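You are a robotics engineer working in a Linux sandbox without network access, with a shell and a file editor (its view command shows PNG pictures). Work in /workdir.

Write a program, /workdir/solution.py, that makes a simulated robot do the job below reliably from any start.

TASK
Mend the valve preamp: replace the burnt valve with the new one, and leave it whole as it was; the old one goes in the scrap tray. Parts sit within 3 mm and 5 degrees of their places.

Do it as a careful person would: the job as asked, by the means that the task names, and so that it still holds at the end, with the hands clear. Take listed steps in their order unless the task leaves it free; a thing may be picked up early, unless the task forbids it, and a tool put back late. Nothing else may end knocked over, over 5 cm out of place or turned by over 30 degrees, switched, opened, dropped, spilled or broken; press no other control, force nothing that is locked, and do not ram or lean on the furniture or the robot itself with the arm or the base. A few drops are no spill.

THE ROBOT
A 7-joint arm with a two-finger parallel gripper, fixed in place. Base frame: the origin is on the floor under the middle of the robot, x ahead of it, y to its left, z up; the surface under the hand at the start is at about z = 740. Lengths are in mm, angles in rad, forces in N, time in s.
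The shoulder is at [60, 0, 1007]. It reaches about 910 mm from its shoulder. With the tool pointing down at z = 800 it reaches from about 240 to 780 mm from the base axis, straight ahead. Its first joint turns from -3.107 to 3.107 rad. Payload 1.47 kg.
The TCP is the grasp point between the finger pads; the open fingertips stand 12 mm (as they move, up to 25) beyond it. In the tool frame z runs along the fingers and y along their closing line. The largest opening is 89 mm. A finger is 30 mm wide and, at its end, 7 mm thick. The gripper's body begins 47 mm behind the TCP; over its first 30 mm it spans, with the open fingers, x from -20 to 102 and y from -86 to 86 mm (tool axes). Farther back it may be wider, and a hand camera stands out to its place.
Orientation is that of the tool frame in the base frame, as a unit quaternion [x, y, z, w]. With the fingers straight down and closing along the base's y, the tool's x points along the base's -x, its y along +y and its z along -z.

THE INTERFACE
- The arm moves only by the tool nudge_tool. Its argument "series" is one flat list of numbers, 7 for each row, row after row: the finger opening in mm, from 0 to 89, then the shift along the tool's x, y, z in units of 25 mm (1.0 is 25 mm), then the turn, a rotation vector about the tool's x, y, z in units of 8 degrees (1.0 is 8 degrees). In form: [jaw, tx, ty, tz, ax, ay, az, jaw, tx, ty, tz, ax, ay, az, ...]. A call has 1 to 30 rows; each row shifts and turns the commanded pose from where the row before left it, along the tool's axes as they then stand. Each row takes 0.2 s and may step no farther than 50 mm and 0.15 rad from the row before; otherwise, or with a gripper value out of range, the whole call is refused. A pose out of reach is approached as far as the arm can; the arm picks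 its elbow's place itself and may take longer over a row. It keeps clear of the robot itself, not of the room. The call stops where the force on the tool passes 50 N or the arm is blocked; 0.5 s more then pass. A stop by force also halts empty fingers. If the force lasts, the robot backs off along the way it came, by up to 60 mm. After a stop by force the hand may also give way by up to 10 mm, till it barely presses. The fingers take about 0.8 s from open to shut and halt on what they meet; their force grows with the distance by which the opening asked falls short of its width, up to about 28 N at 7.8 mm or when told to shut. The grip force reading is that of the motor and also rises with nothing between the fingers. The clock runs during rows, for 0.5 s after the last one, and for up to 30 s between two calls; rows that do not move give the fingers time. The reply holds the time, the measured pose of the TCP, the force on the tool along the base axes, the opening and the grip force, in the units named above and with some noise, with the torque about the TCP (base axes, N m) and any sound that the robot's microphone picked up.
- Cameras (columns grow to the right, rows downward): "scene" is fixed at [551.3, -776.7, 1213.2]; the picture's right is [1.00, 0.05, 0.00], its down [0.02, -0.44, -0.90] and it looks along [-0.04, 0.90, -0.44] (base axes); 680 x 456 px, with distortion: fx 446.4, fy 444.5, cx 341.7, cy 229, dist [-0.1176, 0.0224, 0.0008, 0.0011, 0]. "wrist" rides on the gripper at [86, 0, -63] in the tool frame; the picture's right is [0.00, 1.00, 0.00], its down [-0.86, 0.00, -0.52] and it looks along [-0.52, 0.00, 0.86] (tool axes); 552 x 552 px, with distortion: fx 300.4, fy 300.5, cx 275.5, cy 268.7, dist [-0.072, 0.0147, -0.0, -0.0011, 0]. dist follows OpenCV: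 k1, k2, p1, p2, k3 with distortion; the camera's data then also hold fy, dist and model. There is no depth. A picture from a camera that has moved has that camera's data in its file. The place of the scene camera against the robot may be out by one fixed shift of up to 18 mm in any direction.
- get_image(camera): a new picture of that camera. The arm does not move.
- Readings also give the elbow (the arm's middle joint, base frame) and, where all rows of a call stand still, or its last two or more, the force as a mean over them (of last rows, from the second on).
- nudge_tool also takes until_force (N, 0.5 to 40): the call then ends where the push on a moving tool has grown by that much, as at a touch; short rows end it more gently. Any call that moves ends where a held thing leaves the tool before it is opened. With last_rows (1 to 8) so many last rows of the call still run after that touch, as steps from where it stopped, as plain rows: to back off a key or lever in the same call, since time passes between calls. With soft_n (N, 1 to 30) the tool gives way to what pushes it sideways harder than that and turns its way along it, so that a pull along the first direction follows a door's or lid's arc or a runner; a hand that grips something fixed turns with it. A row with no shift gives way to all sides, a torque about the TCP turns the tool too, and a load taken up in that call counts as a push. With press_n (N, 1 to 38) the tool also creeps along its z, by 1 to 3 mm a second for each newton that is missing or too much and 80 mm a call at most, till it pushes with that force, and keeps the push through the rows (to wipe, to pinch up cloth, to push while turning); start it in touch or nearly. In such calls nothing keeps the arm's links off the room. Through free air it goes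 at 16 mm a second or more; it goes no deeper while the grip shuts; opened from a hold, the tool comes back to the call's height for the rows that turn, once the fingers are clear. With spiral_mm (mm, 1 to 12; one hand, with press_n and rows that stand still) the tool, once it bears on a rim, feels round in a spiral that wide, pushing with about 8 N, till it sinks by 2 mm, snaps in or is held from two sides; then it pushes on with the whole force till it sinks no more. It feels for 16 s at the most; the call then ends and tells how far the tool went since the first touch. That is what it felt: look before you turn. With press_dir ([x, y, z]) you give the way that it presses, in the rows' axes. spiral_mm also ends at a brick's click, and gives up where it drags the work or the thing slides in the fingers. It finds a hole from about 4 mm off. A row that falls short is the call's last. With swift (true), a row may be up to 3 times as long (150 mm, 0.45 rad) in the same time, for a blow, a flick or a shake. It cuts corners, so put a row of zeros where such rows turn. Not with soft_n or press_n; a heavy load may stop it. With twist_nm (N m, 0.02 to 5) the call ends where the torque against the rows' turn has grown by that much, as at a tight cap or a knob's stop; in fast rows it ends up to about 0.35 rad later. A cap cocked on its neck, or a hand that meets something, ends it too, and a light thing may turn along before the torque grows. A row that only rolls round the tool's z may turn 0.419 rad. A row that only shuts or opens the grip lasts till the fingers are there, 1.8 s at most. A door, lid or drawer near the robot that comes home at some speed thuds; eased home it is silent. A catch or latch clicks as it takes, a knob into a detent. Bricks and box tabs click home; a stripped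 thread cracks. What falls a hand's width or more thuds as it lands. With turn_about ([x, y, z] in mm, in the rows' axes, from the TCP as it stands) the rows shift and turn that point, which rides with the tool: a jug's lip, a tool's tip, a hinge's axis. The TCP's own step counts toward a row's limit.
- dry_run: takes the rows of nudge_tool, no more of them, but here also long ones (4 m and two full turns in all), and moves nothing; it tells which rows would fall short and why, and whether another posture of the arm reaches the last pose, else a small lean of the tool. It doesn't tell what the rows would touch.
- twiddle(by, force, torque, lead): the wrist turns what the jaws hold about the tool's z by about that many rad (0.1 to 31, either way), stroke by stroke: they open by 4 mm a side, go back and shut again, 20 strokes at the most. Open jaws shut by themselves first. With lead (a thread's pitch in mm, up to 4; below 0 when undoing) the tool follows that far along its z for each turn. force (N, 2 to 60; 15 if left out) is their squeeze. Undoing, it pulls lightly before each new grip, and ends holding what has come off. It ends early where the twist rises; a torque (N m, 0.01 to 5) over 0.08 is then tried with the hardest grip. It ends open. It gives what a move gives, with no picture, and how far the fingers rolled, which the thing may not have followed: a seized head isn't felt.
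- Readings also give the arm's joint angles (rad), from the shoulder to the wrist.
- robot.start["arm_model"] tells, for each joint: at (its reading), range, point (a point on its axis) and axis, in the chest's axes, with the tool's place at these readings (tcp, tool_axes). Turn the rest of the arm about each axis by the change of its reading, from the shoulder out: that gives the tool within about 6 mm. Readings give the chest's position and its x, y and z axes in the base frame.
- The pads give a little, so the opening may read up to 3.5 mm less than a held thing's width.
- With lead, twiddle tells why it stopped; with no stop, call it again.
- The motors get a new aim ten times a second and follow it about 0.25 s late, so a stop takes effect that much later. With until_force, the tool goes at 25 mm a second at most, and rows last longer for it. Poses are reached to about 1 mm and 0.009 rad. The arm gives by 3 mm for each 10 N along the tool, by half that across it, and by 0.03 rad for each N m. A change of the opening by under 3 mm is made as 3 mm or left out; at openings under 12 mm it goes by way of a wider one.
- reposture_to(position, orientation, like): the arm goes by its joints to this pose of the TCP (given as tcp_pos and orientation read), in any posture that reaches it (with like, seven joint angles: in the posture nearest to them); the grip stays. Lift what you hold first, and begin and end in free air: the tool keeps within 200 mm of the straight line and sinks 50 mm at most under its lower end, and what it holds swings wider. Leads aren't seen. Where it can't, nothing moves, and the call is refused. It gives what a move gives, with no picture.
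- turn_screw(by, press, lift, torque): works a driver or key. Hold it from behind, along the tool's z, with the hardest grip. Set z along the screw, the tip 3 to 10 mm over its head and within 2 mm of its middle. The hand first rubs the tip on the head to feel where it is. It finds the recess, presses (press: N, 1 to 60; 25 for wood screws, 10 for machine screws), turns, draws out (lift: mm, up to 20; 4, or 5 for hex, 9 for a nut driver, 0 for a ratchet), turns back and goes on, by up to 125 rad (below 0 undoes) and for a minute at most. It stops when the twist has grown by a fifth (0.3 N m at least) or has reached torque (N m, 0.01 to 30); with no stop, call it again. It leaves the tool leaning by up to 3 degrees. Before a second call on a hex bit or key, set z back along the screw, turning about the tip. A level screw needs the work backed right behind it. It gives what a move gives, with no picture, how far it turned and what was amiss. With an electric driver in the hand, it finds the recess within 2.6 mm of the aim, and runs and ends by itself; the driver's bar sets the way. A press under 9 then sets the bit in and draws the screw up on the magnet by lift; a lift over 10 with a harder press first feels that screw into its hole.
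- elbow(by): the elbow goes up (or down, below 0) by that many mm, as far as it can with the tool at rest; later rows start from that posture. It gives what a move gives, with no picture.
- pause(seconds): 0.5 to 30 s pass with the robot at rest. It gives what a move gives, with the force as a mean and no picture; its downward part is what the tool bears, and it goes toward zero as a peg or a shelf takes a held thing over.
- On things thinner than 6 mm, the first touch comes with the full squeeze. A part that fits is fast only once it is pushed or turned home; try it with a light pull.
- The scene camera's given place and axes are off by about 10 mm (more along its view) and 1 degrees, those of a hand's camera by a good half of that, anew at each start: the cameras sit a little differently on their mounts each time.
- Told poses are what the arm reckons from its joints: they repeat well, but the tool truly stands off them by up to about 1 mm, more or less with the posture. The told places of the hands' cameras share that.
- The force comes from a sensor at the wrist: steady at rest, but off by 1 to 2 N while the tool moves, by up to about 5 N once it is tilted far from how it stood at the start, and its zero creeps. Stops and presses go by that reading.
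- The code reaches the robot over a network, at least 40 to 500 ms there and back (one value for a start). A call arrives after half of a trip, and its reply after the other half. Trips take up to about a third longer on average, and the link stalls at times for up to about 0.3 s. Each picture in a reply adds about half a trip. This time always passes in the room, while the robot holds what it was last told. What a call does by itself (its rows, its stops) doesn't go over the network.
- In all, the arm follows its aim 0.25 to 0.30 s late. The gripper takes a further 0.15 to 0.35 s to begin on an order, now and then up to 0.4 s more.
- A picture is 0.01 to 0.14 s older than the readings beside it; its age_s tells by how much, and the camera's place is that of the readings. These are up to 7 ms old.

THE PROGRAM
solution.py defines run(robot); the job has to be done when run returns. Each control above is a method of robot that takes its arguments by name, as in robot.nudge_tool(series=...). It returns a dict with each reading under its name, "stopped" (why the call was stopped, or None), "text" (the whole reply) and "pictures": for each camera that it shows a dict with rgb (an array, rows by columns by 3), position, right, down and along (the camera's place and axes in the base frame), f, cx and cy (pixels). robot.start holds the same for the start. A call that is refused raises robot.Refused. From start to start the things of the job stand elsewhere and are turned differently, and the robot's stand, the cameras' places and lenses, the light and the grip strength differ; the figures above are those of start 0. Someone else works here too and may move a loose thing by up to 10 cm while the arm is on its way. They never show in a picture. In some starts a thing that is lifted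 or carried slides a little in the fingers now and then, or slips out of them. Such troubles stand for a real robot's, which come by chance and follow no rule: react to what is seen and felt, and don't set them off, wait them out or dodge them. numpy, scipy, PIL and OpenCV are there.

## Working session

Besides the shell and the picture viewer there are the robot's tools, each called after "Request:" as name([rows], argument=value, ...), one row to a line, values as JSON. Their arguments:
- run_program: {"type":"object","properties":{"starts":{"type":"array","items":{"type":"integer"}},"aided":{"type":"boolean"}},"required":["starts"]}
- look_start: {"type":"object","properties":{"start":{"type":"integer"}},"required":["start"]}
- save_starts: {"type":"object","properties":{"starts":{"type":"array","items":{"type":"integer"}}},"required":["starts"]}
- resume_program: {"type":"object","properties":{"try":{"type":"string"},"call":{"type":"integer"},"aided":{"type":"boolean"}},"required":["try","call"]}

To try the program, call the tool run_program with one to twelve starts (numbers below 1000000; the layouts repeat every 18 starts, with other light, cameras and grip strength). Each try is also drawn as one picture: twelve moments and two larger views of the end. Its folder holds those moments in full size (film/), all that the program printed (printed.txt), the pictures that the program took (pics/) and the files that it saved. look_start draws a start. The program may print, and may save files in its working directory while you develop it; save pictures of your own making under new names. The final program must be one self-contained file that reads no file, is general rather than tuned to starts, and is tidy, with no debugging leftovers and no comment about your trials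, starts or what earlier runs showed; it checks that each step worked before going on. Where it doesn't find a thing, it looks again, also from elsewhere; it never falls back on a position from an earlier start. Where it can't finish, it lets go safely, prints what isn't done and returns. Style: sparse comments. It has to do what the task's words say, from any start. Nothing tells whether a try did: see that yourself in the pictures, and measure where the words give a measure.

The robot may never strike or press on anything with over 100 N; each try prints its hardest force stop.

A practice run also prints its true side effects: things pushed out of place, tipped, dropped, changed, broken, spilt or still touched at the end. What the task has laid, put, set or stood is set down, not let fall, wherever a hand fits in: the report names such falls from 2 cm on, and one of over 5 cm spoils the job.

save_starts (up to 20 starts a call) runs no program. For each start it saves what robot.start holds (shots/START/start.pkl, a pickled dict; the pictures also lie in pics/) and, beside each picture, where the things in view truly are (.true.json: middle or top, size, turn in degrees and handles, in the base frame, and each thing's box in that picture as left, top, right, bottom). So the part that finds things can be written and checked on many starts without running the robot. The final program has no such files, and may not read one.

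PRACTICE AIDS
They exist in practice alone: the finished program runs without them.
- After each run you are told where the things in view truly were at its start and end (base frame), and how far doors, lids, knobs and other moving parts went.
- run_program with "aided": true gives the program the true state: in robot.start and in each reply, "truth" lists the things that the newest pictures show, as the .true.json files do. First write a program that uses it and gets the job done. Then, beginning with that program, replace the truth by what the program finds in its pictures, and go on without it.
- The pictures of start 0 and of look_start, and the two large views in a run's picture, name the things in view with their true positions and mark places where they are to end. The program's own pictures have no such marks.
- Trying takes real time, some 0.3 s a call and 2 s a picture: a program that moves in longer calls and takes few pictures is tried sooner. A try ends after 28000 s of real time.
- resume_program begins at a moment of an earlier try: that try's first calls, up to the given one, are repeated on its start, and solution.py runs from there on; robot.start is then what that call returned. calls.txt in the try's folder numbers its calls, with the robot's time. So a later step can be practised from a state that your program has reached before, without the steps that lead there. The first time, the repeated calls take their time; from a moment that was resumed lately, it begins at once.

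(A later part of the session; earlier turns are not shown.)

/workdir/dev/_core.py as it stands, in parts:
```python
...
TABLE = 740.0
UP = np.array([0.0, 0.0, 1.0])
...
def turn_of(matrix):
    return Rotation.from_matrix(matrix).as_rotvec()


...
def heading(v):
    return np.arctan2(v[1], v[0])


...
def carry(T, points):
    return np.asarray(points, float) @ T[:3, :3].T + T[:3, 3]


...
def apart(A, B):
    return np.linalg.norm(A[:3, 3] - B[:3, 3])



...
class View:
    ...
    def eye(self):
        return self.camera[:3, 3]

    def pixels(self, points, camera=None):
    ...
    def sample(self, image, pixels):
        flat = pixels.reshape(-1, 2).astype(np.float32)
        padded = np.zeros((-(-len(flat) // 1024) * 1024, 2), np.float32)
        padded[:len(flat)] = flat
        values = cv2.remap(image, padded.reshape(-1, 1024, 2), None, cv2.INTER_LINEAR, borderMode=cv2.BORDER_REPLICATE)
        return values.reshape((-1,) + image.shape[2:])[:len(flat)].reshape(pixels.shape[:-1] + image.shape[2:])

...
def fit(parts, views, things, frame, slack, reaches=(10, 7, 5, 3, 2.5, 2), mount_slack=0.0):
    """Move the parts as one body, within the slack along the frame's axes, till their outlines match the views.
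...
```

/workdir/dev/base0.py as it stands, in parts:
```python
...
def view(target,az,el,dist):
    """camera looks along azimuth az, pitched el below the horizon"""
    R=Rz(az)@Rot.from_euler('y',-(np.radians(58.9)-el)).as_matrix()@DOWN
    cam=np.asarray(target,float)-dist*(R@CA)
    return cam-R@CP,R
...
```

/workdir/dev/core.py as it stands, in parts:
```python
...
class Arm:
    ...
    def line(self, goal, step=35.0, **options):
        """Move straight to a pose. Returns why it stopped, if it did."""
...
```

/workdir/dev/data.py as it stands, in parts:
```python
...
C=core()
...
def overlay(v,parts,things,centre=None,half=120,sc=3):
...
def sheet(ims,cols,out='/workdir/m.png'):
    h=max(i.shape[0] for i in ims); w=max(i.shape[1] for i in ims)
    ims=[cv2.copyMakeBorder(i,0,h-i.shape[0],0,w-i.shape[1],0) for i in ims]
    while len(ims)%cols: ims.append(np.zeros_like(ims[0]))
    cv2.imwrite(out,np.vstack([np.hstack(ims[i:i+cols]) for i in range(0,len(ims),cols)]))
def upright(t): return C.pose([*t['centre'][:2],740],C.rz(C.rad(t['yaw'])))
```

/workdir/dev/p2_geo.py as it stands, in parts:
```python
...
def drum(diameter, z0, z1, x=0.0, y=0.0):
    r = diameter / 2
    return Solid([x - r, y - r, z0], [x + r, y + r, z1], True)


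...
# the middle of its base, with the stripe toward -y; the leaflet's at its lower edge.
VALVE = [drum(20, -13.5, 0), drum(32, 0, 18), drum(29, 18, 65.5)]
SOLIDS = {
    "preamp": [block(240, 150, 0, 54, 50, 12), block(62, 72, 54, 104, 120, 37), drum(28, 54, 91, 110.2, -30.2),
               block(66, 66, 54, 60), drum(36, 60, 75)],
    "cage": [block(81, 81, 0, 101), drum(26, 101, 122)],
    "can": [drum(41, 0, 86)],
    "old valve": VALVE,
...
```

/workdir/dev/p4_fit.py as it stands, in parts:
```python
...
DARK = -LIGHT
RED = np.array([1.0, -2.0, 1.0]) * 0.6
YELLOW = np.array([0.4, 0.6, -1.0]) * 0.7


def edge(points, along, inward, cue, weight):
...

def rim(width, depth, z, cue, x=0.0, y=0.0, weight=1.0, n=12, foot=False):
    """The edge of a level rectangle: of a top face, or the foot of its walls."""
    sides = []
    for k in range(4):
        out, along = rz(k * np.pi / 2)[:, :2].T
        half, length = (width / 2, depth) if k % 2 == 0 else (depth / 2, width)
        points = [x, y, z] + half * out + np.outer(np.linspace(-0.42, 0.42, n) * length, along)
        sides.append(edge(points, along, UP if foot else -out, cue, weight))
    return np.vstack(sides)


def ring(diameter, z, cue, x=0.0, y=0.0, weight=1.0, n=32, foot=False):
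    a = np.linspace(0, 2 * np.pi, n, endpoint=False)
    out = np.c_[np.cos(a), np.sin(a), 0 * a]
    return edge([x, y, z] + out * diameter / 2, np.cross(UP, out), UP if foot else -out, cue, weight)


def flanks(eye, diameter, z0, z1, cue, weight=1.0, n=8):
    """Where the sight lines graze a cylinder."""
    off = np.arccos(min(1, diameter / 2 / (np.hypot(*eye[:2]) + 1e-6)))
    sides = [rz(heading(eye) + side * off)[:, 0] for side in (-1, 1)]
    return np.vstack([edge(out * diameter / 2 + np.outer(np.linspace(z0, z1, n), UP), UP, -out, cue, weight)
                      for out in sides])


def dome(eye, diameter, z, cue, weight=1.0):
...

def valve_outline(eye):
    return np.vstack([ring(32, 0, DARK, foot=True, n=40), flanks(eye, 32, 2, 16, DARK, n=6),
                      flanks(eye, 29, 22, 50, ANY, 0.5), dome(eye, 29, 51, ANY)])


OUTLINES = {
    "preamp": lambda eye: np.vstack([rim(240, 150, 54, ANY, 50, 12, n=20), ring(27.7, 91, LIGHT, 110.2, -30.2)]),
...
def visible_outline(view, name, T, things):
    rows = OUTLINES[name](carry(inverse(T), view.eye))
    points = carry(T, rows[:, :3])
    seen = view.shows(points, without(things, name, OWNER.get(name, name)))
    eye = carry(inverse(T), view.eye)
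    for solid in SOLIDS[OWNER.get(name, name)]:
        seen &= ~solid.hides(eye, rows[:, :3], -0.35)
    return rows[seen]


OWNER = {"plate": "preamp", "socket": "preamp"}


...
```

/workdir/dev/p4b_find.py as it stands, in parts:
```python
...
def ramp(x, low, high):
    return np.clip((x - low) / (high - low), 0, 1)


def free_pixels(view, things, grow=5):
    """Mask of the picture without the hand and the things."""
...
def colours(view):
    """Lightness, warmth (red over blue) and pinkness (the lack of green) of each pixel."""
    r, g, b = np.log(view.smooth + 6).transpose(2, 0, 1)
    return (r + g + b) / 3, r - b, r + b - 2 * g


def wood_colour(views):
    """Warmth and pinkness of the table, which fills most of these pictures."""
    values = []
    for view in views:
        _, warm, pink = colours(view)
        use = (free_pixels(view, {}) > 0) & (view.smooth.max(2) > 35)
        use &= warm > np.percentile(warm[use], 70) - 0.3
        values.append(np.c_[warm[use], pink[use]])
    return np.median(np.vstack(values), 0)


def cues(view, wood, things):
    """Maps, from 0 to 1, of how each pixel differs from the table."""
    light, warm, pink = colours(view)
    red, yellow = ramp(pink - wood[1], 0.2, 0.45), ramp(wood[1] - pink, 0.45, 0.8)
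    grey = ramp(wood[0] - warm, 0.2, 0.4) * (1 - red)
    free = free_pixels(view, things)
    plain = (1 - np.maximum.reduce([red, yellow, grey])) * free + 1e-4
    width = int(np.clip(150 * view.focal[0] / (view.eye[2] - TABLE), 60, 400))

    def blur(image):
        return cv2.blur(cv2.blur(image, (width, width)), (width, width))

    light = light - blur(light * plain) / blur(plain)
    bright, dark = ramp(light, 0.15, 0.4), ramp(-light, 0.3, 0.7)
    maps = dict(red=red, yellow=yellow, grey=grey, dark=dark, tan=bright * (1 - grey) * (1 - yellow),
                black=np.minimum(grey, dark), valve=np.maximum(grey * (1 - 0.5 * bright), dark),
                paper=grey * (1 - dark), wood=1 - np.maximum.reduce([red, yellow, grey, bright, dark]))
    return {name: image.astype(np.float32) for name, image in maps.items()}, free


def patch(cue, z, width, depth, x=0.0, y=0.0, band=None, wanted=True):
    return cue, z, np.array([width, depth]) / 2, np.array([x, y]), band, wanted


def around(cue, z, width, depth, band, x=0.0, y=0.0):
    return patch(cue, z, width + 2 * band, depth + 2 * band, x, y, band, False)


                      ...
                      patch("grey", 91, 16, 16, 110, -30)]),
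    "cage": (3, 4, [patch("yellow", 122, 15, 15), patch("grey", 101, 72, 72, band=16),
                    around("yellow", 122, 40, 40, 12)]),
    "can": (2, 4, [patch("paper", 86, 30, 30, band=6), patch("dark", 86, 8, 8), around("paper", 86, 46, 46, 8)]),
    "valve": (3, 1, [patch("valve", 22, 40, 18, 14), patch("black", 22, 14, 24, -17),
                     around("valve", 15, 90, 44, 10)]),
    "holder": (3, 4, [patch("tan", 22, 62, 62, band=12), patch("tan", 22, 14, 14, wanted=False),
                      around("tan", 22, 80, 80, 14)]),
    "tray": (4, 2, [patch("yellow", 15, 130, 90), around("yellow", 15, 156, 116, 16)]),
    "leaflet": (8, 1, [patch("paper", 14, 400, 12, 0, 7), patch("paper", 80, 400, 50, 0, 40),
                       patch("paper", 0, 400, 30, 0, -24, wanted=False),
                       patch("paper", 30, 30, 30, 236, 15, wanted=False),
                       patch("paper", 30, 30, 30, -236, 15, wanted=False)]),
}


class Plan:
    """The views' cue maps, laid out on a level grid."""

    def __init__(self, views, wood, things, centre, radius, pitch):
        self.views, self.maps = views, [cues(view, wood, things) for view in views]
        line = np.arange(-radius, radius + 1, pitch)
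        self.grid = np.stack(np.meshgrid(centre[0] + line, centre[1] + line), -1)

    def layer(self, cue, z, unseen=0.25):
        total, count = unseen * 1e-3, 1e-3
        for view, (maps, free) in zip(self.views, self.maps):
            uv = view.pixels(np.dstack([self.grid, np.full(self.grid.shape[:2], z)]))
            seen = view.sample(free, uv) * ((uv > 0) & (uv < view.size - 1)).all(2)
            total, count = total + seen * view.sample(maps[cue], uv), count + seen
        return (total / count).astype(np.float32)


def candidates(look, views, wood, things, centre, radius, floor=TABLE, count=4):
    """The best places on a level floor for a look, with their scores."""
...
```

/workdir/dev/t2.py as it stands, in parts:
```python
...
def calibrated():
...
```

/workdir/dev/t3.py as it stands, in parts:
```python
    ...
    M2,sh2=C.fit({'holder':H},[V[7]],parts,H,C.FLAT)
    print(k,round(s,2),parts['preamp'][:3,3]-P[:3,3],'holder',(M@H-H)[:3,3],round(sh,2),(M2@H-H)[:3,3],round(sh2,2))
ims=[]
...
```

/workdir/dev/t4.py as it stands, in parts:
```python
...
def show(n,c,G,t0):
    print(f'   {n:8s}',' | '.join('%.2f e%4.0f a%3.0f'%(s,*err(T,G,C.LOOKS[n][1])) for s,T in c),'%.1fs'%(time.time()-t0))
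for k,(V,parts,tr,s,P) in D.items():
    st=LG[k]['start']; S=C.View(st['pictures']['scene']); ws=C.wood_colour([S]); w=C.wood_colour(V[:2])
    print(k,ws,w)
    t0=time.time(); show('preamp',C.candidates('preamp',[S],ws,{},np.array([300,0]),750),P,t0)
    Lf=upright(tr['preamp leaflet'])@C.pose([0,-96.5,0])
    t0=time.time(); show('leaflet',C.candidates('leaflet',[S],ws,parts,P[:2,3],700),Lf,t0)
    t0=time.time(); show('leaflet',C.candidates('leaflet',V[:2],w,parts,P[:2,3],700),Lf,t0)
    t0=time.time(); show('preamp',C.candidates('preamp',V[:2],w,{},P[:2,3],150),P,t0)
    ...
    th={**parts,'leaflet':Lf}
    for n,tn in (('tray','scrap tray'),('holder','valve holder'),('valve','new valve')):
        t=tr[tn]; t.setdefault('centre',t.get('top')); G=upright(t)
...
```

View /workdir/m.png

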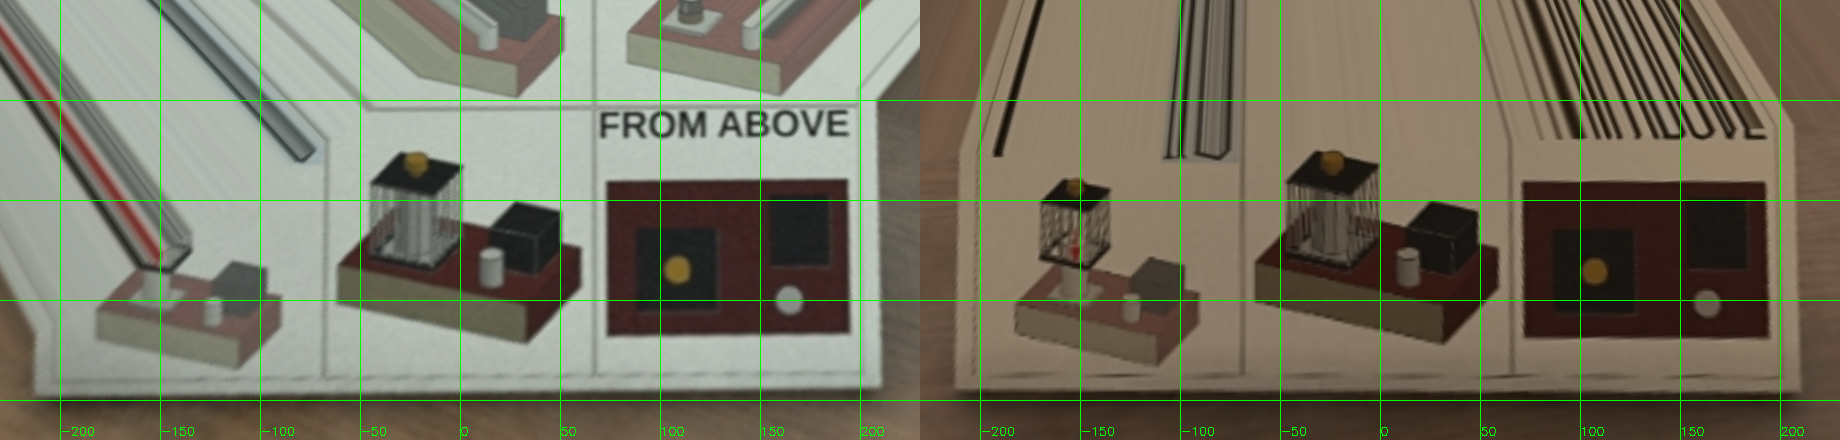

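```bash
cd /workdir/dev; python3 - <<'E'
s=open('p4b_find.py').read()
a=s.index("def wood_colour"); b=s.index("def patch(")
s=s[:a]+'''def wood_pink(views):
    """The table's pinkness: the commonest in these pictures."""
    values = np.concatenate([cv2.blur(colours(view)[2], (7, 7))[free_pixels(view, {}) > 0] for view in views])
    counts, bounds = np.histogram(values, 160, (-0.4, 0.4))
    return bounds[ndimage.gaussian_filter1d(counts.astype(float), 3).argmax()]


def cues(view, wood, things):
    """Maps, from 0 to 1, of how each pixel differs from the table around it."""
    light, warm, pink = colours(view)
    pink = pink - wood
    red, yellow = ramp(pink, 0.2, 0.4), ramp(-pink, 0.33, 0.55)
    soft = cv2.GaussianBlur(light, (0, 0), 1.2)
    rough = cv2.blur(np.hypot(*np.gradient(soft)), (5, 5))
    table = ramp(np.abs(cv2.blur(pink, (7, 7))), 0.12, 0.06) * ramp(rough, 0.055, 0.03)
    free = free_pixels(view, things)
    plain = table * free + 1e-4
    plain *= ramp(warm - np.average(warm, weights=plain), -0.25, -0.1) + 1e-4
    width = int(np.clip(120 * view.focal[0] / (view.eye[2] - TABLE), 60, 400))

    def blur(image):
        return cv2.blur(cv2.blur(image, (width, width)), (width, width))

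    light, warm = (image - blur(image * plain) / blur(plain) for image in (light, warm))
    grey, dark = ramp(-warm, 0.08, 0.2) * (1 - red), ramp(-light, 0.25, 0.6)
    maps = dict(red=red, yellow=yellow, grey=grey, dark=dark, table=table * ramp(-warm, 0.25, 0.15),
                tan=ramp(light, 0.15, 0.4) * (1 - grey) * ramp(-pink, 0.05, 0.12), pale=grey * (1 - dark),
                glass=ramp(-warm - light, 0.1, 0.45) * ramp(rough, 0.02, 0.05), plain=1 - np.maximum(red, yellow))
    return {name: image.astype(np.float32) for name, image in maps.items()}, free


'''+s[b:]
a=s.index('    "cage": (3, 4'); b=s.index("class Plan")
s=s[:a]+'''    "cage": (3, 4, [patch("yellow", 122, 15, 15), patch("grey", 101, 72, 72, band=16),
                    around("yellow", 122, 40, 40, 12), around("grey", 101, 90, 90, 10)]),
    "can": (2, 4, [patch("pale", 86, 30, 30, band=6), patch("dark", 86, 8, 8), around("pale", 86, 46, 46, 8)]),
    "valve": (3, 1, [patch("glass", 18, 40, 20, 14), patch("grey", 22, 56, 16, 2), patch("dark", 22, 14, 24, -17),
                     patch("table", 5, 124, 80, band=12), around("grey", 15, 88, 42, 10)]),
    "holder": (3, 4, [patch("tan", 22, 62, 62, band=12), patch("tan", 22, 14, 14, wanted=False),
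                      around("tan", 22, 80, 80, 14)]),
    "tray": (4, 2, [patch("yellow", 15, 130, 90), around("yellow", 15, 156, 116, 16)]),
    "leaflet": (6, 1, [patch("red", 64, 116, 30, 134, 32), patch("red", 58, 100, 12, 0, 29),
                       patch("plain", 12, 400, 10, 0, 6), patch("plain", 118, 400, 10, 0, 60),
                       patch("table", 0, 400, 30, 0, -35), patch("pale", 14, 400, 10, 0, 7)]),
}


'''+s[b:]
open('p4b_find.py','w').write(s)
s=open('t4.py').read()
s=s.replace('wood_colour','wood_pink').replace("print(k,ws,w)","print(k,round(ws,2),round(w,2))").replace("    t0=time.time(); show('leaflet',C.candidates('leaflet',[S],ws,parts,P[:2,3],700),Lf,t0)\n","")
s=s.replace("for n,tn in (('tray','scrap tray'),('holder','valve holder'),('valve','new valve')):","for n,tn in (('tray','scrap tray'),('holder','valve holder'),('valve','new valve')):")
s=s.replace("for s,T in c)","for s,T in c[:2])").replace("print(f'   {n:8s}',","print(f' {n[:4]}',").replace("'%.1fs'%(time.time()-t0))","end='')").replace("print(k,round","print();print(k,round").replace("round(w,2))","round(w,2),end='')").replace("' | '.join('%.2f e%4.0f a%3.0f'","'|'.join('%.2f %3.0f %3.0f'")
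open('t4.py','w').write(s)
E
sed -i 's/block(62, 72, 54, 104, 120, 37)/block(60, 72, 54, 104, 121, 37)/' p2_geo.py; python3 t4.py
```

```text
0 -0.02 -0.07 prea 0.81 222 164|0.80 200 111 leaf 0.79   3   1|0.56 220  81 prea 0.84   1   0|0.77 127  85 cage 0.89   7   5|0.55 149  40 tray 0.93   2   2|0.82  15  44 hold 0.91   5   5|0.70  43   5 valv 0.91   5  77|0.82 444 167
1 -0.04 -0.02 prea 0.91  15   0|0.85 108 162 leaf 0.73  29   2|0.56 136   2 prea 0.87   1   3|0.76 110 168 cage 0.92   0   4|0.57  50   4 tray 0.70  34  89|0.69  11   1 hold 1.00   3   0|0.73  45   0 valv 0.81   5  77|0.74 335 128
2 0.01 0.04 prea 0.89  34   0|0.76 173 175 leaf 0.75   7   0|0.56 181   0 prea 0.92   6   0|0.82 118 171 cage 0.89   3   4|0.57 128  36 tray 0.99   5   0|0.85   1  46 hold 1.00   2   0|0.74  43   0 valv 0.75 420  69|0.73 412 105
3 0.0 0.0 prea 0.80  35   0|0.71 134 137 leaf 0.60  10   1|0.50 117   4 prea 0.83   1   0|0.77 110 173 cage 0.92   0   9|0.63 143  36 tray 0.99   5   1|0.85   1  47 hold 1.00   1   0|0.73  42   0 valv 0.81   8  72|0.79   8  67
4 -0.08 -0.04 prea 0.78 115  79|0.77  29   3 leaf 0.75  11   4|0.53 218  91 prea 0.76   6   0|0.68 123   0 cage 0.87   4  14|0.57 113  23 tray 0.99   4   2|0.86   1  44 hold 1.00   2   0|0.73  43   0 valv 0.84   5  74|0.76 124 122
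5 0.02 0.02 prea 0.78 107   5|0.75 132  81 leaf 0.70   5   2|0.57 221  89 prea 0.83   1   1|0.79 107 172 cage 0.94   3   5|0.42  53   9 tray 1.00   2   1|0.86   2  45 hold 1.00   2   0|0.74  44   0 valv 0.88   6  80|0.79   3 122
6 -0.03 0.0 prea 0.85  15   1|0.80 102 172 leaf 0.69   7   3|0.57 184 174 prea 0.82   1   1|0.73 115 172 cage 0.92   0   5|0.58 131  17 tray 0.99   2   2|0.86   2  44 hold 1.00   2   0|0.73  42   0 valv 0.81   4  77|0.75   6  96
7 -0.06 -0.08 prea 0.77   7   1|0.77 108  59 leaf 0.79   3   2|0.56 109   2 prea 0.86   1   1|0.78 131  93 cage 0.86   7   8|0.56 150  39 tray 0.84  10   1|0.74  25  47 hold 0.74   6  23|0.63  45   4 valv 0.93   3  71|0.76   5 118
8 -0.0 -0.02 prea 0.93  18   1|0.82 106 171 leaf 0.62  38   1|0.56 181 175 prea 0.87   6   1|0.75 123  97 cage 0.92   0   9|0.74  47   4 tray 1.00   3   1|0.86   6  47 hold 1.00   5   2|0.73  40   2 valv 0.84   8  66|0.78   9 108
9 -0.02 0.01 prea 0.75  17   2|0.63 249 178 leaf 0.66  38   1|0.50 174  74 prea 0.80   1   2|0.75 130  88 cage 0.92   0   3|0.55  52  36 tray 0.99   2   1|0.86   3  47 hold 1.00   1   0|0.74  42   0 valv 0.74  10 139|0.72   8  76
11 -0.04 0.02 prea 0.77  71   6|0.77 104  74 leaf 0.69   6   1|0.50 110   1 prea 0.73   1   3|0.71 134  88 cage 0.95   0   4|0.57 118  22 tray 1.00   6   0|0.86   4  46 hold 1.00   1   0|0.73  44   0 valv 0.72   4 126|0.70 385 107
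13 -0.06 -0.02 prea 0.80  26   0|0.71  95 167 leaf 0.71  45   0|0.51  62   3 prea 0.84   1   3|0.74 127  91 cage 0.91   3  10|0.57  55   5 tray 0.98   4   2|0.86   4  44 hold 1.00   2   0|0.73  42   0 valv 0.73 427  77|0.73   9  68
14 -0.01 -0.02 prea 0.83  16   0|0.77  90 159 leaf 0.76   5   3|0.61 146   0 prea 0.92   1   0|0.83 116 165 cage 0.84   3   4|0.57  57  13 tray 0.99   4   1|0.86   2  47 hold 0.98   5   0|0.72  41   0 valv 0.94   1  76|0.78 150 171
15 0.0 0.02 prea 0.77   5   1|0.74  98  51 leaf 0.68  35   1|0.58 219  89 prea 0.86   1   1|0.79 107 171 cage 0.93   0   1|0.49 149  44 tray 1.00   3   2|0.86   3  44 hold 1.00   2   2|0.73  41   3 valv 0.85   3  91|0.79   6 130
16 -0.06 -0.02 prea 0.84  11   3|0.83 108 170 leaf 0.75   2   4|0.58 218  58 prea 0.91   1   0|0.78 116 170 cage 0.91   0   8|0.57  63  29 tray 1.00   1   1|0.86   4  46 hold 1.00   2   0|0.73  43   5 valv 0.75  13 148|0.74 433  55
17 0.0 -0.02 prea 0.75 113  13|0.72 143  80 leaf 0.66   3   2|0.59 169 172 prea 0.89   6   2|0.81 120  95 cage 0.64   3   5|0.53  45  19 tray 0.97   3   2|0.84  12  48 hold 0.76   4   0|0.65  45   5 valv 0.95   6  80|0.84   8 130
```

```bash
cd /workdir/dev; python3 - <<'E'
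s=open('p4b_find.py').read()
s=s.replace("(1 - grey) * ramp(-pink, 0.05, 0.12)","(1 - grey) * (1 - yellow)")
open('p4b_find.py','w').write(s)
E
cat > t6.py <<'E'
from t2 import *
D=calibrated(); ims=[]
for k,(V,parts,tr,s,P) in D.items():
    w=C.wood_pink(V[:2]); c=np.array(tr['new valve']['centre']); out=[]
    th={**parts,'holder':upright(tr['valve holder'])}
    best=None
    for sc,G in C.candidates('valve',V[5:6],w,th,c[:2]+20,120,count=3):
        M,sh=C.fit({'new valve':G@C.LYING},V[5:6],th,G,[6,6,0,0,0,.2]); G=M@G
        M2,sh2=C.fit({'new valve':G@C.LYING},V[6:7],th,G,[6,6,0,0,0,.2])
        out.append('%.2f %.2f %.2f e%5.1f %5.1f a%4.0f d%.1f %.1f'%(sc,sh,sh2,*(G[:2,3]-c[:2]),np.degrees(C.heading(G[:,0])),C.apart(M2@G,G),np.degrees(C.turn_of(M2[:3,:3])[2])))
        if best is None or sc*sh>best[0]: best=sc*sh,G
    print(k,' | '.join(out))
    for v in V[5:7]: ims.append(overlay(v,{'new valve':best[1]@C.LYING},th,c,82,2))
sheet(ims[:24],6)
E
rm ../m.png; python3 t6.py
```

```text
0 0.91 0.87 0.88 e  1.7  -0.2 a-145 d0.7 -1.4 | 0.74 0.57 0.60 e -6.3  -5.8 a  28 d1.1 -1.9 | 0.72 0.41 0.35 e  1.5   5.4 a 171 d1.9 -1.7
1 0.80 0.90 0.76 e -0.1   0.3 a -38 d1.9 -1.0 | 0.65 0.51 0.62 e  4.8  -4.1 a 137 d2.8 -1.1 | 0.62 0.42 0.34 e -5.1  -0.7 a -71 d2.0 2.7
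2 0.67 0.51 0.50 e -3.9   1.0 a-100 d2.7 -3.5 | 0.61 0.62 0.33 e 13.2  13.0 a -13 d4.3 1.5 | 0.60 0.38 0.37 e  9.1  26.8 a  52 d1.4 0.9
3 0.73 0.48 0.55 e -4.7  -1.7 a   9 d1.6 -7.6 | 0.63 0.54 0.53 e 11.7  -2.4 a 170 d2.3 -1.9 | 0.63 0.37 0.49 e -5.5  -2.6 a -38 d0.8 0.9
4 0.79 0.90 0.85 e  1.0  -0.2 a 133 d0.9 0.3 | 0.69 0.59 0.55 e  0.1  -1.3 a -46 d0.8 1.2 | 0.65 0.31 0.38 e 17.3  -5.5 a  41 d4.4 -2.2
5 0.83 0.88 0.91 e  1.4  -1.8 a-180 d1.3 -0.5 | 0.75 0.51 0.43 e-10.5  -1.3 a  -4 d2.3 -1.5 | 0.68 0.31 0.43 e  4.3  -8.3 a-135 d0.9 -0.3
6 0.77 0.48 0.38 e  0.0  -1.9 a -31 d3.5 0.6 | 0.67 0.49 0.57 e  9.9 -10.9 a 132 d3.7 0.8 | 0.63 0.35 0.31 e -7.7   1.9 a -80 d1.2 -2.2
7 0.92 0.88 0.87 e  2.5   0.8 a-114 d1.1 -0.5 | 0.73 0.45 0.49 e -3.9  -9.0 a  66 d0.6 -2.5 | 0.71 0.25 0.34 e  0.1   6.8 a-160 d2.1 -1.9
8 0.75 0.45 0.53 e -2.2   1.8 a-136 d3.6 -6.4 | 0.66 0.36 0.36 e -6.9   4.4 a  23 d1.8 -4.4 | 0.66 0.40 0.33 e 15.5  -0.3 a -76 d3.9 3.2
9 0.73 0.91 0.86 e -0.5  -0.7 a 144 d1.6 -0.2 | 0.68 0.55 0.48 e-10.7   6.8 a -30 d1.4 -2.6 | 0.60 0.62 0.49 e 19.5  -1.7 a  52 d5.7 0.4
11 0.63 0.51 0.50 e  4.3  -9.3 a 109 d0.2 2.0 | 0.63 0.39 0.57 e -1.3   6.4 a -56 d0.5 -3.2 | 0.58 0.26 0.32 e -3.1  16.2 a  30 d1.8 0.4
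13 0.67 0.52 0.61 e  1.5   3.3 a -33 d2.2 -6.4 | 0.65 0.64 0.72 e  9.2  -7.7 a 129 d3.2 1.1 | 0.59 0.40 0.56 e -9.9  16.8 a  66 d0.8 -6.0
14 0.91 0.75 0.58 e  0.9  -1.0 a  60 d1.5 -0.6 | 0.76 0.59 0.59 e  0.8   4.3 a-121 d1.9 1.6 | 0.73 0.39 0.23 e -0.8   2.4 a  18 d0.4 0.1
15 0.76 0.85 0.86 e  0.3  -0.4 a 158 d1.5 -0.1 | 0.67 0.48 0.38 e -9.8   2.4 a -23 d1.1 2.8 | 0.62 0.70 0.68 e 28.9  -9.5 a -15 d1.0 -2.5
16 0.65 0.46 0.86 e -4.7  -5.5 a  71 d5.4 6.5 | 0.59 0.48 0.54 e  0.0   4.2 a -98 d1.3 -0.1 | 0.57 0.36 0.37 e -0.9  -4.7 a 111 d2.2 -0.8
17 0.88 0.79 0.84 e -1.1  -2.2 a 110 d0.3 -0.3 | 0.67 0.41 0.56 e  7.9 -25.9 a -68 d2.9 -2.3 | 0.66 0.42 0.41 e -8.0   8.5 a -74 d2.9 1.6
```

View /workdir/m.png

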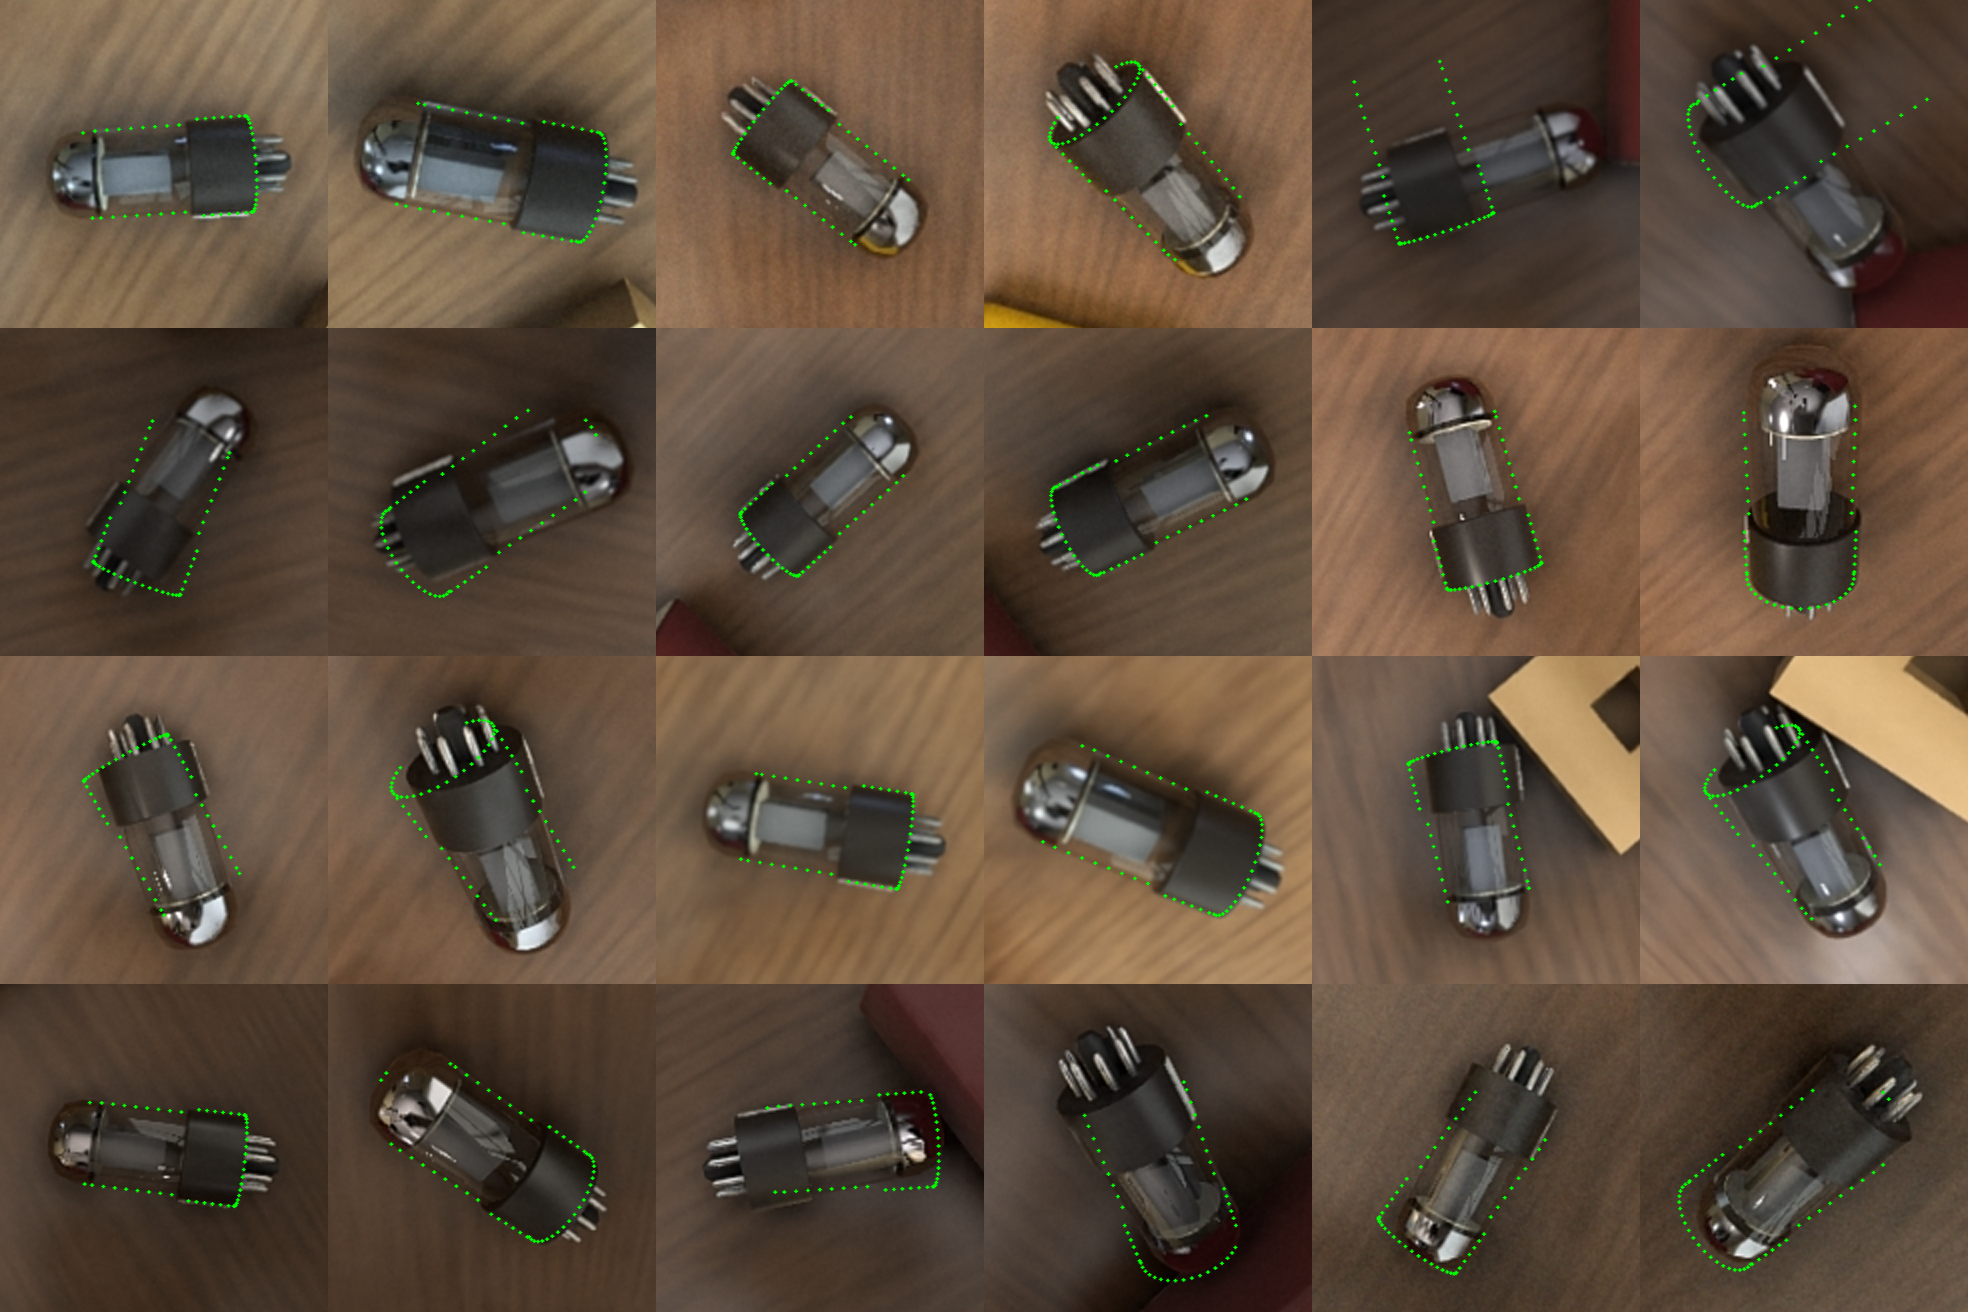

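```bash
cd /workdir/dev; cat > t7.py <<'E'
from t2 import *
D=calibrated(); ims=[]
for k in (0,4,5,7,9,15):
    V,parts,tr,s,P=D[k]
    w=C.wood_pink(V[:2]); c=np.array(tr['new valve']['centre']); th={**parts}
    sc,G=C.candidates('valve',V[5:6],w,th,c[:2]+20,120,count=1)[0]
    M,sh=C.fit({'new valve':G@C.LYING},V[5:7],th,G,[6,6,0,0,0,.2]); G=M@G; T=G@C.LYING
    v=V[5]; z,y=np.meshgrid(np.arange(-20,75,1/6),np.arange(-25,25,1/6))
    im=v.sample(v.rgb,v.pixels(C.carry(T,np.dstack([0*z,y,z]))))[...,::-1]; im=np.clip(im*130/np.median(im),0,255).astype(np.uint8).copy()
    for a in range(-10,71,10): cv2.line(im,((a+20)*6,0),((a+20)*6,25),(0,255,0),1); cv2.line(im,((a+20)*6,275),((a+20)*6,300),(0,255,0),1); cv2.putText(im,str(a),((a+20)*6+2,12),0,.4,(0,255,0))
    for a in (-20,-10,0,10,20): cv2.line(im,(0,(a+25)*6),(20,(a+25)*6),(0,255,0),1); cv2.line(im,(550,(a+25)*6),(570,(a+25)*6),(0,255,0),1)
    ims.append(im)
sheet(ims,3)
E
rm ../m.png; python3 t7.py
```

```text
(no output)
```

View /workdir/m.png

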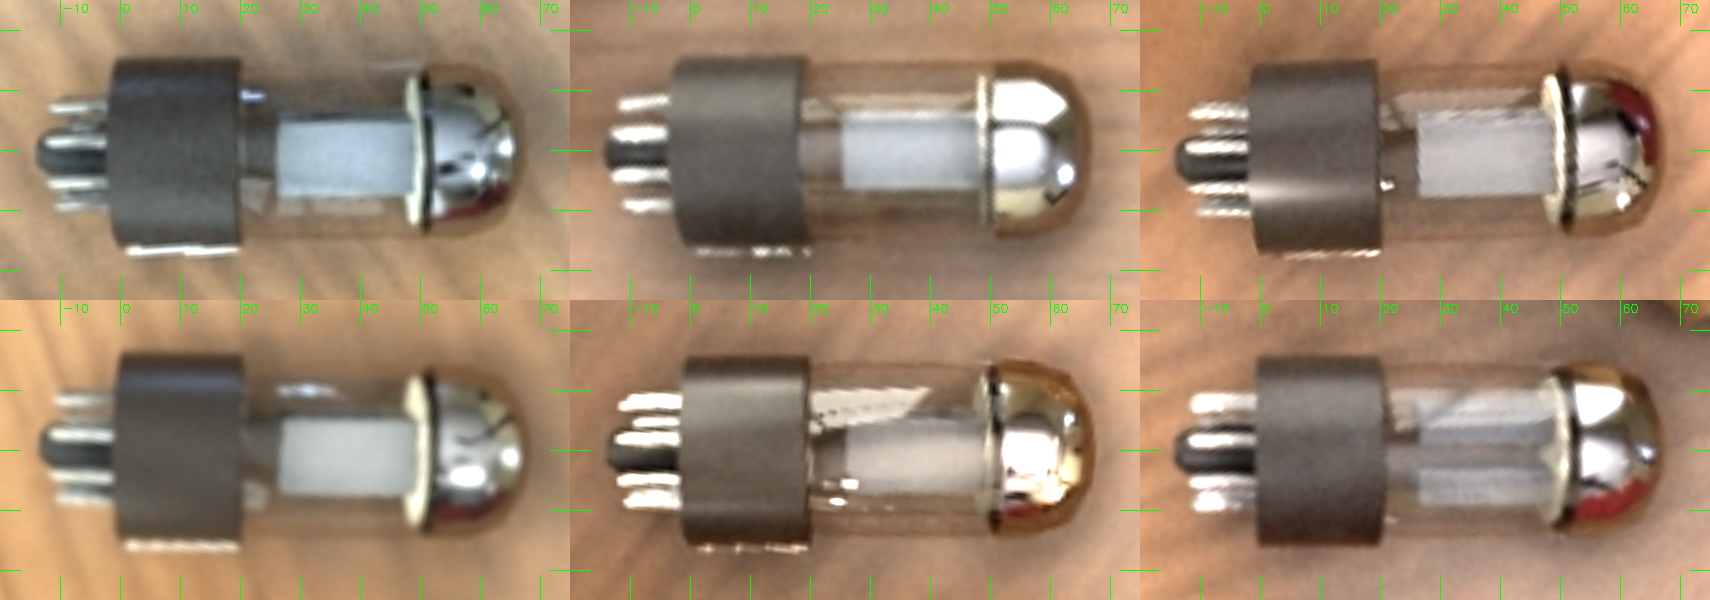

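```bash
cd /workdir/dev; python3 - <<'E'
s=open('p4_fit.py').read()
s=s.replace("YELLOW = np.array([0.4, 0.6, -1.0]) * 0.7\n","YELLOW = np.array([0.4, 0.6, -1.0]) * 0.7\nBLACK = np.array([-1.2, -0.2, 0.7])\n")
s=s.replace('''def rim(width, depth, z, cue, x=0.0, y=0.0, weight=1.0, n=12, foot=False):
    """The edge of a level rectangle: of a top face, or the foot of its walls."""''','''def rim(width, depth, z, cue, x=0.0, y=0.0, weight=1.0, n=12, inward=None):''')
s=s.replace("n=32, foot=False)","n=32, inward=None)").replace("UP if foot else -out","-out if inward is None else inward")
a=s.index("def valve_outline"); b=s.index("OUTLINES = ")
s=s[:a]+'''def valve_outline(eye):
    return np.vstack([ring(32, 0, BLACK, n=40, inward=UP), ring(32, 20, BLACK, weight=0.5, inward=-UP),
                      flanks(eye, 32, 2, 18, BLACK), flanks(eye, 29, 24, 50, DARK, 0.4), dome(eye, 29, 51.5, DARK, 0.6)])


'''+s[b:]
s=s.replace("for solid in SOLIDS[OWNER.get(name, name)]:","for solid in OPAQUE.get(name) or SOLIDS[OWNER.get(name, name)]:")
s=s.replace('OWNER = {"plate": "preamp", "socket": "preamp"}','OWNER = {"plate": "preamp", "socket": "preamp"}\nOPAQUE = {"old valve": VALVE[1:2], "new valve": VALVE[1:2]}')
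open('p4_fit.py','w').write(s)
s=open('p2_geo.py').read()
s=s.replace("VALVE = [drum(20, -13.5, 0), drum(32, 0, 18), drum(29, 18, 65.5)]","VALVE = [drum(20, -13.5, 0), drum(32, 0, 20), drum(29, 20, 66)]")
open('p2_geo.py','w').write(s)
s=open('p4b_find.py').read()
s=s.replace("glass=ramp(","rough=ramp(rough, 0.025, 0.07), matt=grey * ramp(rough, 0.07, 0.03) * ramp(light, 0.3, 0.1),\n                glass=ramp(")
s=s.replace('''    "holder": (3, 4''','''    "near valve": (1.5, 1, [patch("matt", 28, 12, 20, -16), patch("rough", 20, 8, 16, -32), patch("grey", 20, 20, 9, 11),
                            patch("rough", 22, 12, 20, 29), around("grey", 16, 84, 38, 8),
                            patch("grey", 16, 9, 6, -34, 16, wanted=False), patch("grey", 16, 9, 6, -34, -16, wanted=False)]),
    "holder": (3, 4''')
open('p4b_find.py','w').write(s)
s=open('t6.py').read()
s=s.replace("'valve',V[5:6]","'near valve',V[5:6]").replace("c[:2]+20,120","c[:2]+10,50").replace("ims[:24]","ims[2:10]+ims[12:14]+ims[16:26]+ims[28:]")
open('t6.py','w').write(s)
E
rm ../m.png; time python3 t6.py
```

```text
0 0.98 0.78 0.68 e  1.8  -0.3 a-145 d0.6 0.5 | 0.87 0.48 0.47 e  1.8   1.4 a  34 d2.3 -5.0 | 0.51 0.22 0.27 e -3.8  -0.4 a 172 d5.0 5.6
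1 0.95 0.80 0.50 e -0.1   0.2 a -39 d1.4 -0.5 | 0.86 0.46 0.34 e  0.2   2.5 a 143 d0.4 4.2 | 0.50 0.23 0.32 e  2.0   0.0 a -83 d0.4 0.4
2 0.96 0.65 0.51 e -2.2   0.4 a-103 d0.9 -0.7 | 0.77 0.28 0.15 e -7.5   3.5 a  59 d3.2 -2.5 | 0.57 0.33 0.38 e -8.4 -27.4 a  78 d0.6 0.6
3 0.97 0.65 0.47 e  0.0  -0.9 a  -5 d1.8 0.1 | 0.79 0.46 0.50 e -1.2  -1.9 a 173 d1.9 1.8 | 0.56 0.31 0.33 e 40.9  11.5 a-131 d3.8 -3.5
4 0.97 0.67 0.64 e  0.9  -0.2 a 132 d0.9 -0.0 | 0.84 0.42 0.33 e  4.5  -0.7 a -55 d1.1 -3.2 | 0.66 0.54 0.48 e 21.6 -22.4 a -47 d1.4 -4.4
5 0.94 0.83 0.66 e  1.4  -1.6 a-180 d1.2 -0.3 | 0.88 0.42 0.39 e  2.4   1.3 a  -4 d2.8 -0.6 | 0.51 0.26 0.23 e  3.2 -10.3 a  48 d2.2 1.2
6 0.90 0.81 0.53 e  1.7  -2.2 a -42 d0.6 -0.9 | 0.84 0.51 0.41 e -0.2  -2.8 a 137 d1.4 -3.9 | 0.54 0.15 0.15 e  9.6  11.7 a-179 d1.0 -0.4
7 0.97 0.75 0.65 e  2.6   0.7 a-114 d1.2 1.0 | 0.82 0.34 0.38 e  5.3   0.5 a  69 d2.9 -1.8 | 0.54 0.21 0.19 e-10.4 -29.1 a  69 d2.1 -2.9
8 0.86 0.68 0.40 e -1.0  -0.8 a-144 d2.9 1.8 | 0.83 0.36 0.35 e -1.0   1.5 a  36 d2.0 -2.0 | 0.69 0.41 0.30 e -1.9 -16.8 a 161 d3.9 0.8
9 0.97 0.77 0.58 e -0.4  -0.6 a 144 d1.6 0.5 | 0.77 0.46 0.33 e -0.3  -2.6 a -36 d2.3 -1.4 | 0.51 0.52 0.47 e 24.6 -19.1 a -37 d1.9 3.5
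11 0.92 0.60 0.44 e -0.5   0.4 a -63 d1.7 -0.6 | 0.73 0.40 0.43 e -0.0   1.7 a 119 d0.4 2.5 | 0.64 0.16 0.18 e  2.3 -25.2 a  94 d1.1 -1.8
13 0.93 0.78 0.40 e  1.4  -0.2 a -42 d0.8 -1.0 | 0.80 0.49 0.41 e  1.6   1.6 a 138 d1.2 2.4 | 0.51 0.63 0.47 e-21.9  21.3 a 137 d0.7 2.0
14 0.96 0.70 0.51 e  0.9  -1.1 a  60 d1.4 -0.3 | 0.85 0.44 0.44 e  2.9  -3.4 a-124 d1.8 -0.4 | 0.56 0.13 0.10 e-12.1 -35.0 a 101 d1.3 0.1
15 0.95 0.78 0.70 e  0.3  -0.4 a 158 d1.4 -0.7 | 0.86 0.37 0.40 e  2.8   1.8 a -28 d1.2 2.0 | 0.58 0.15 0.21 e-30.7  25.9 a -68 d1.7 -8.2
16 0.96 0.64 0.66 e -1.0  -1.1 a  77 d1.0 0.3 | 0.82 0.42 0.36 e  0.8  -2.5 a-106 d1.1 5.1 | 0.61 0.20 0.19 e-14.5  31.2 a -18 d1.8 -2.8
17 0.97 0.72 0.67 e -1.1  -2.2 a 110 d0.4 -0.1 | 0.89 0.39 0.31 e  1.1  -2.5 a -74 d3.2 -2.8 | 0.54 0.31 0.27 e -8.8 -12.9 a 161 d1.3 -4.5
real	0m32.128s
user	0m31.061s
sys	0m1.296s
```

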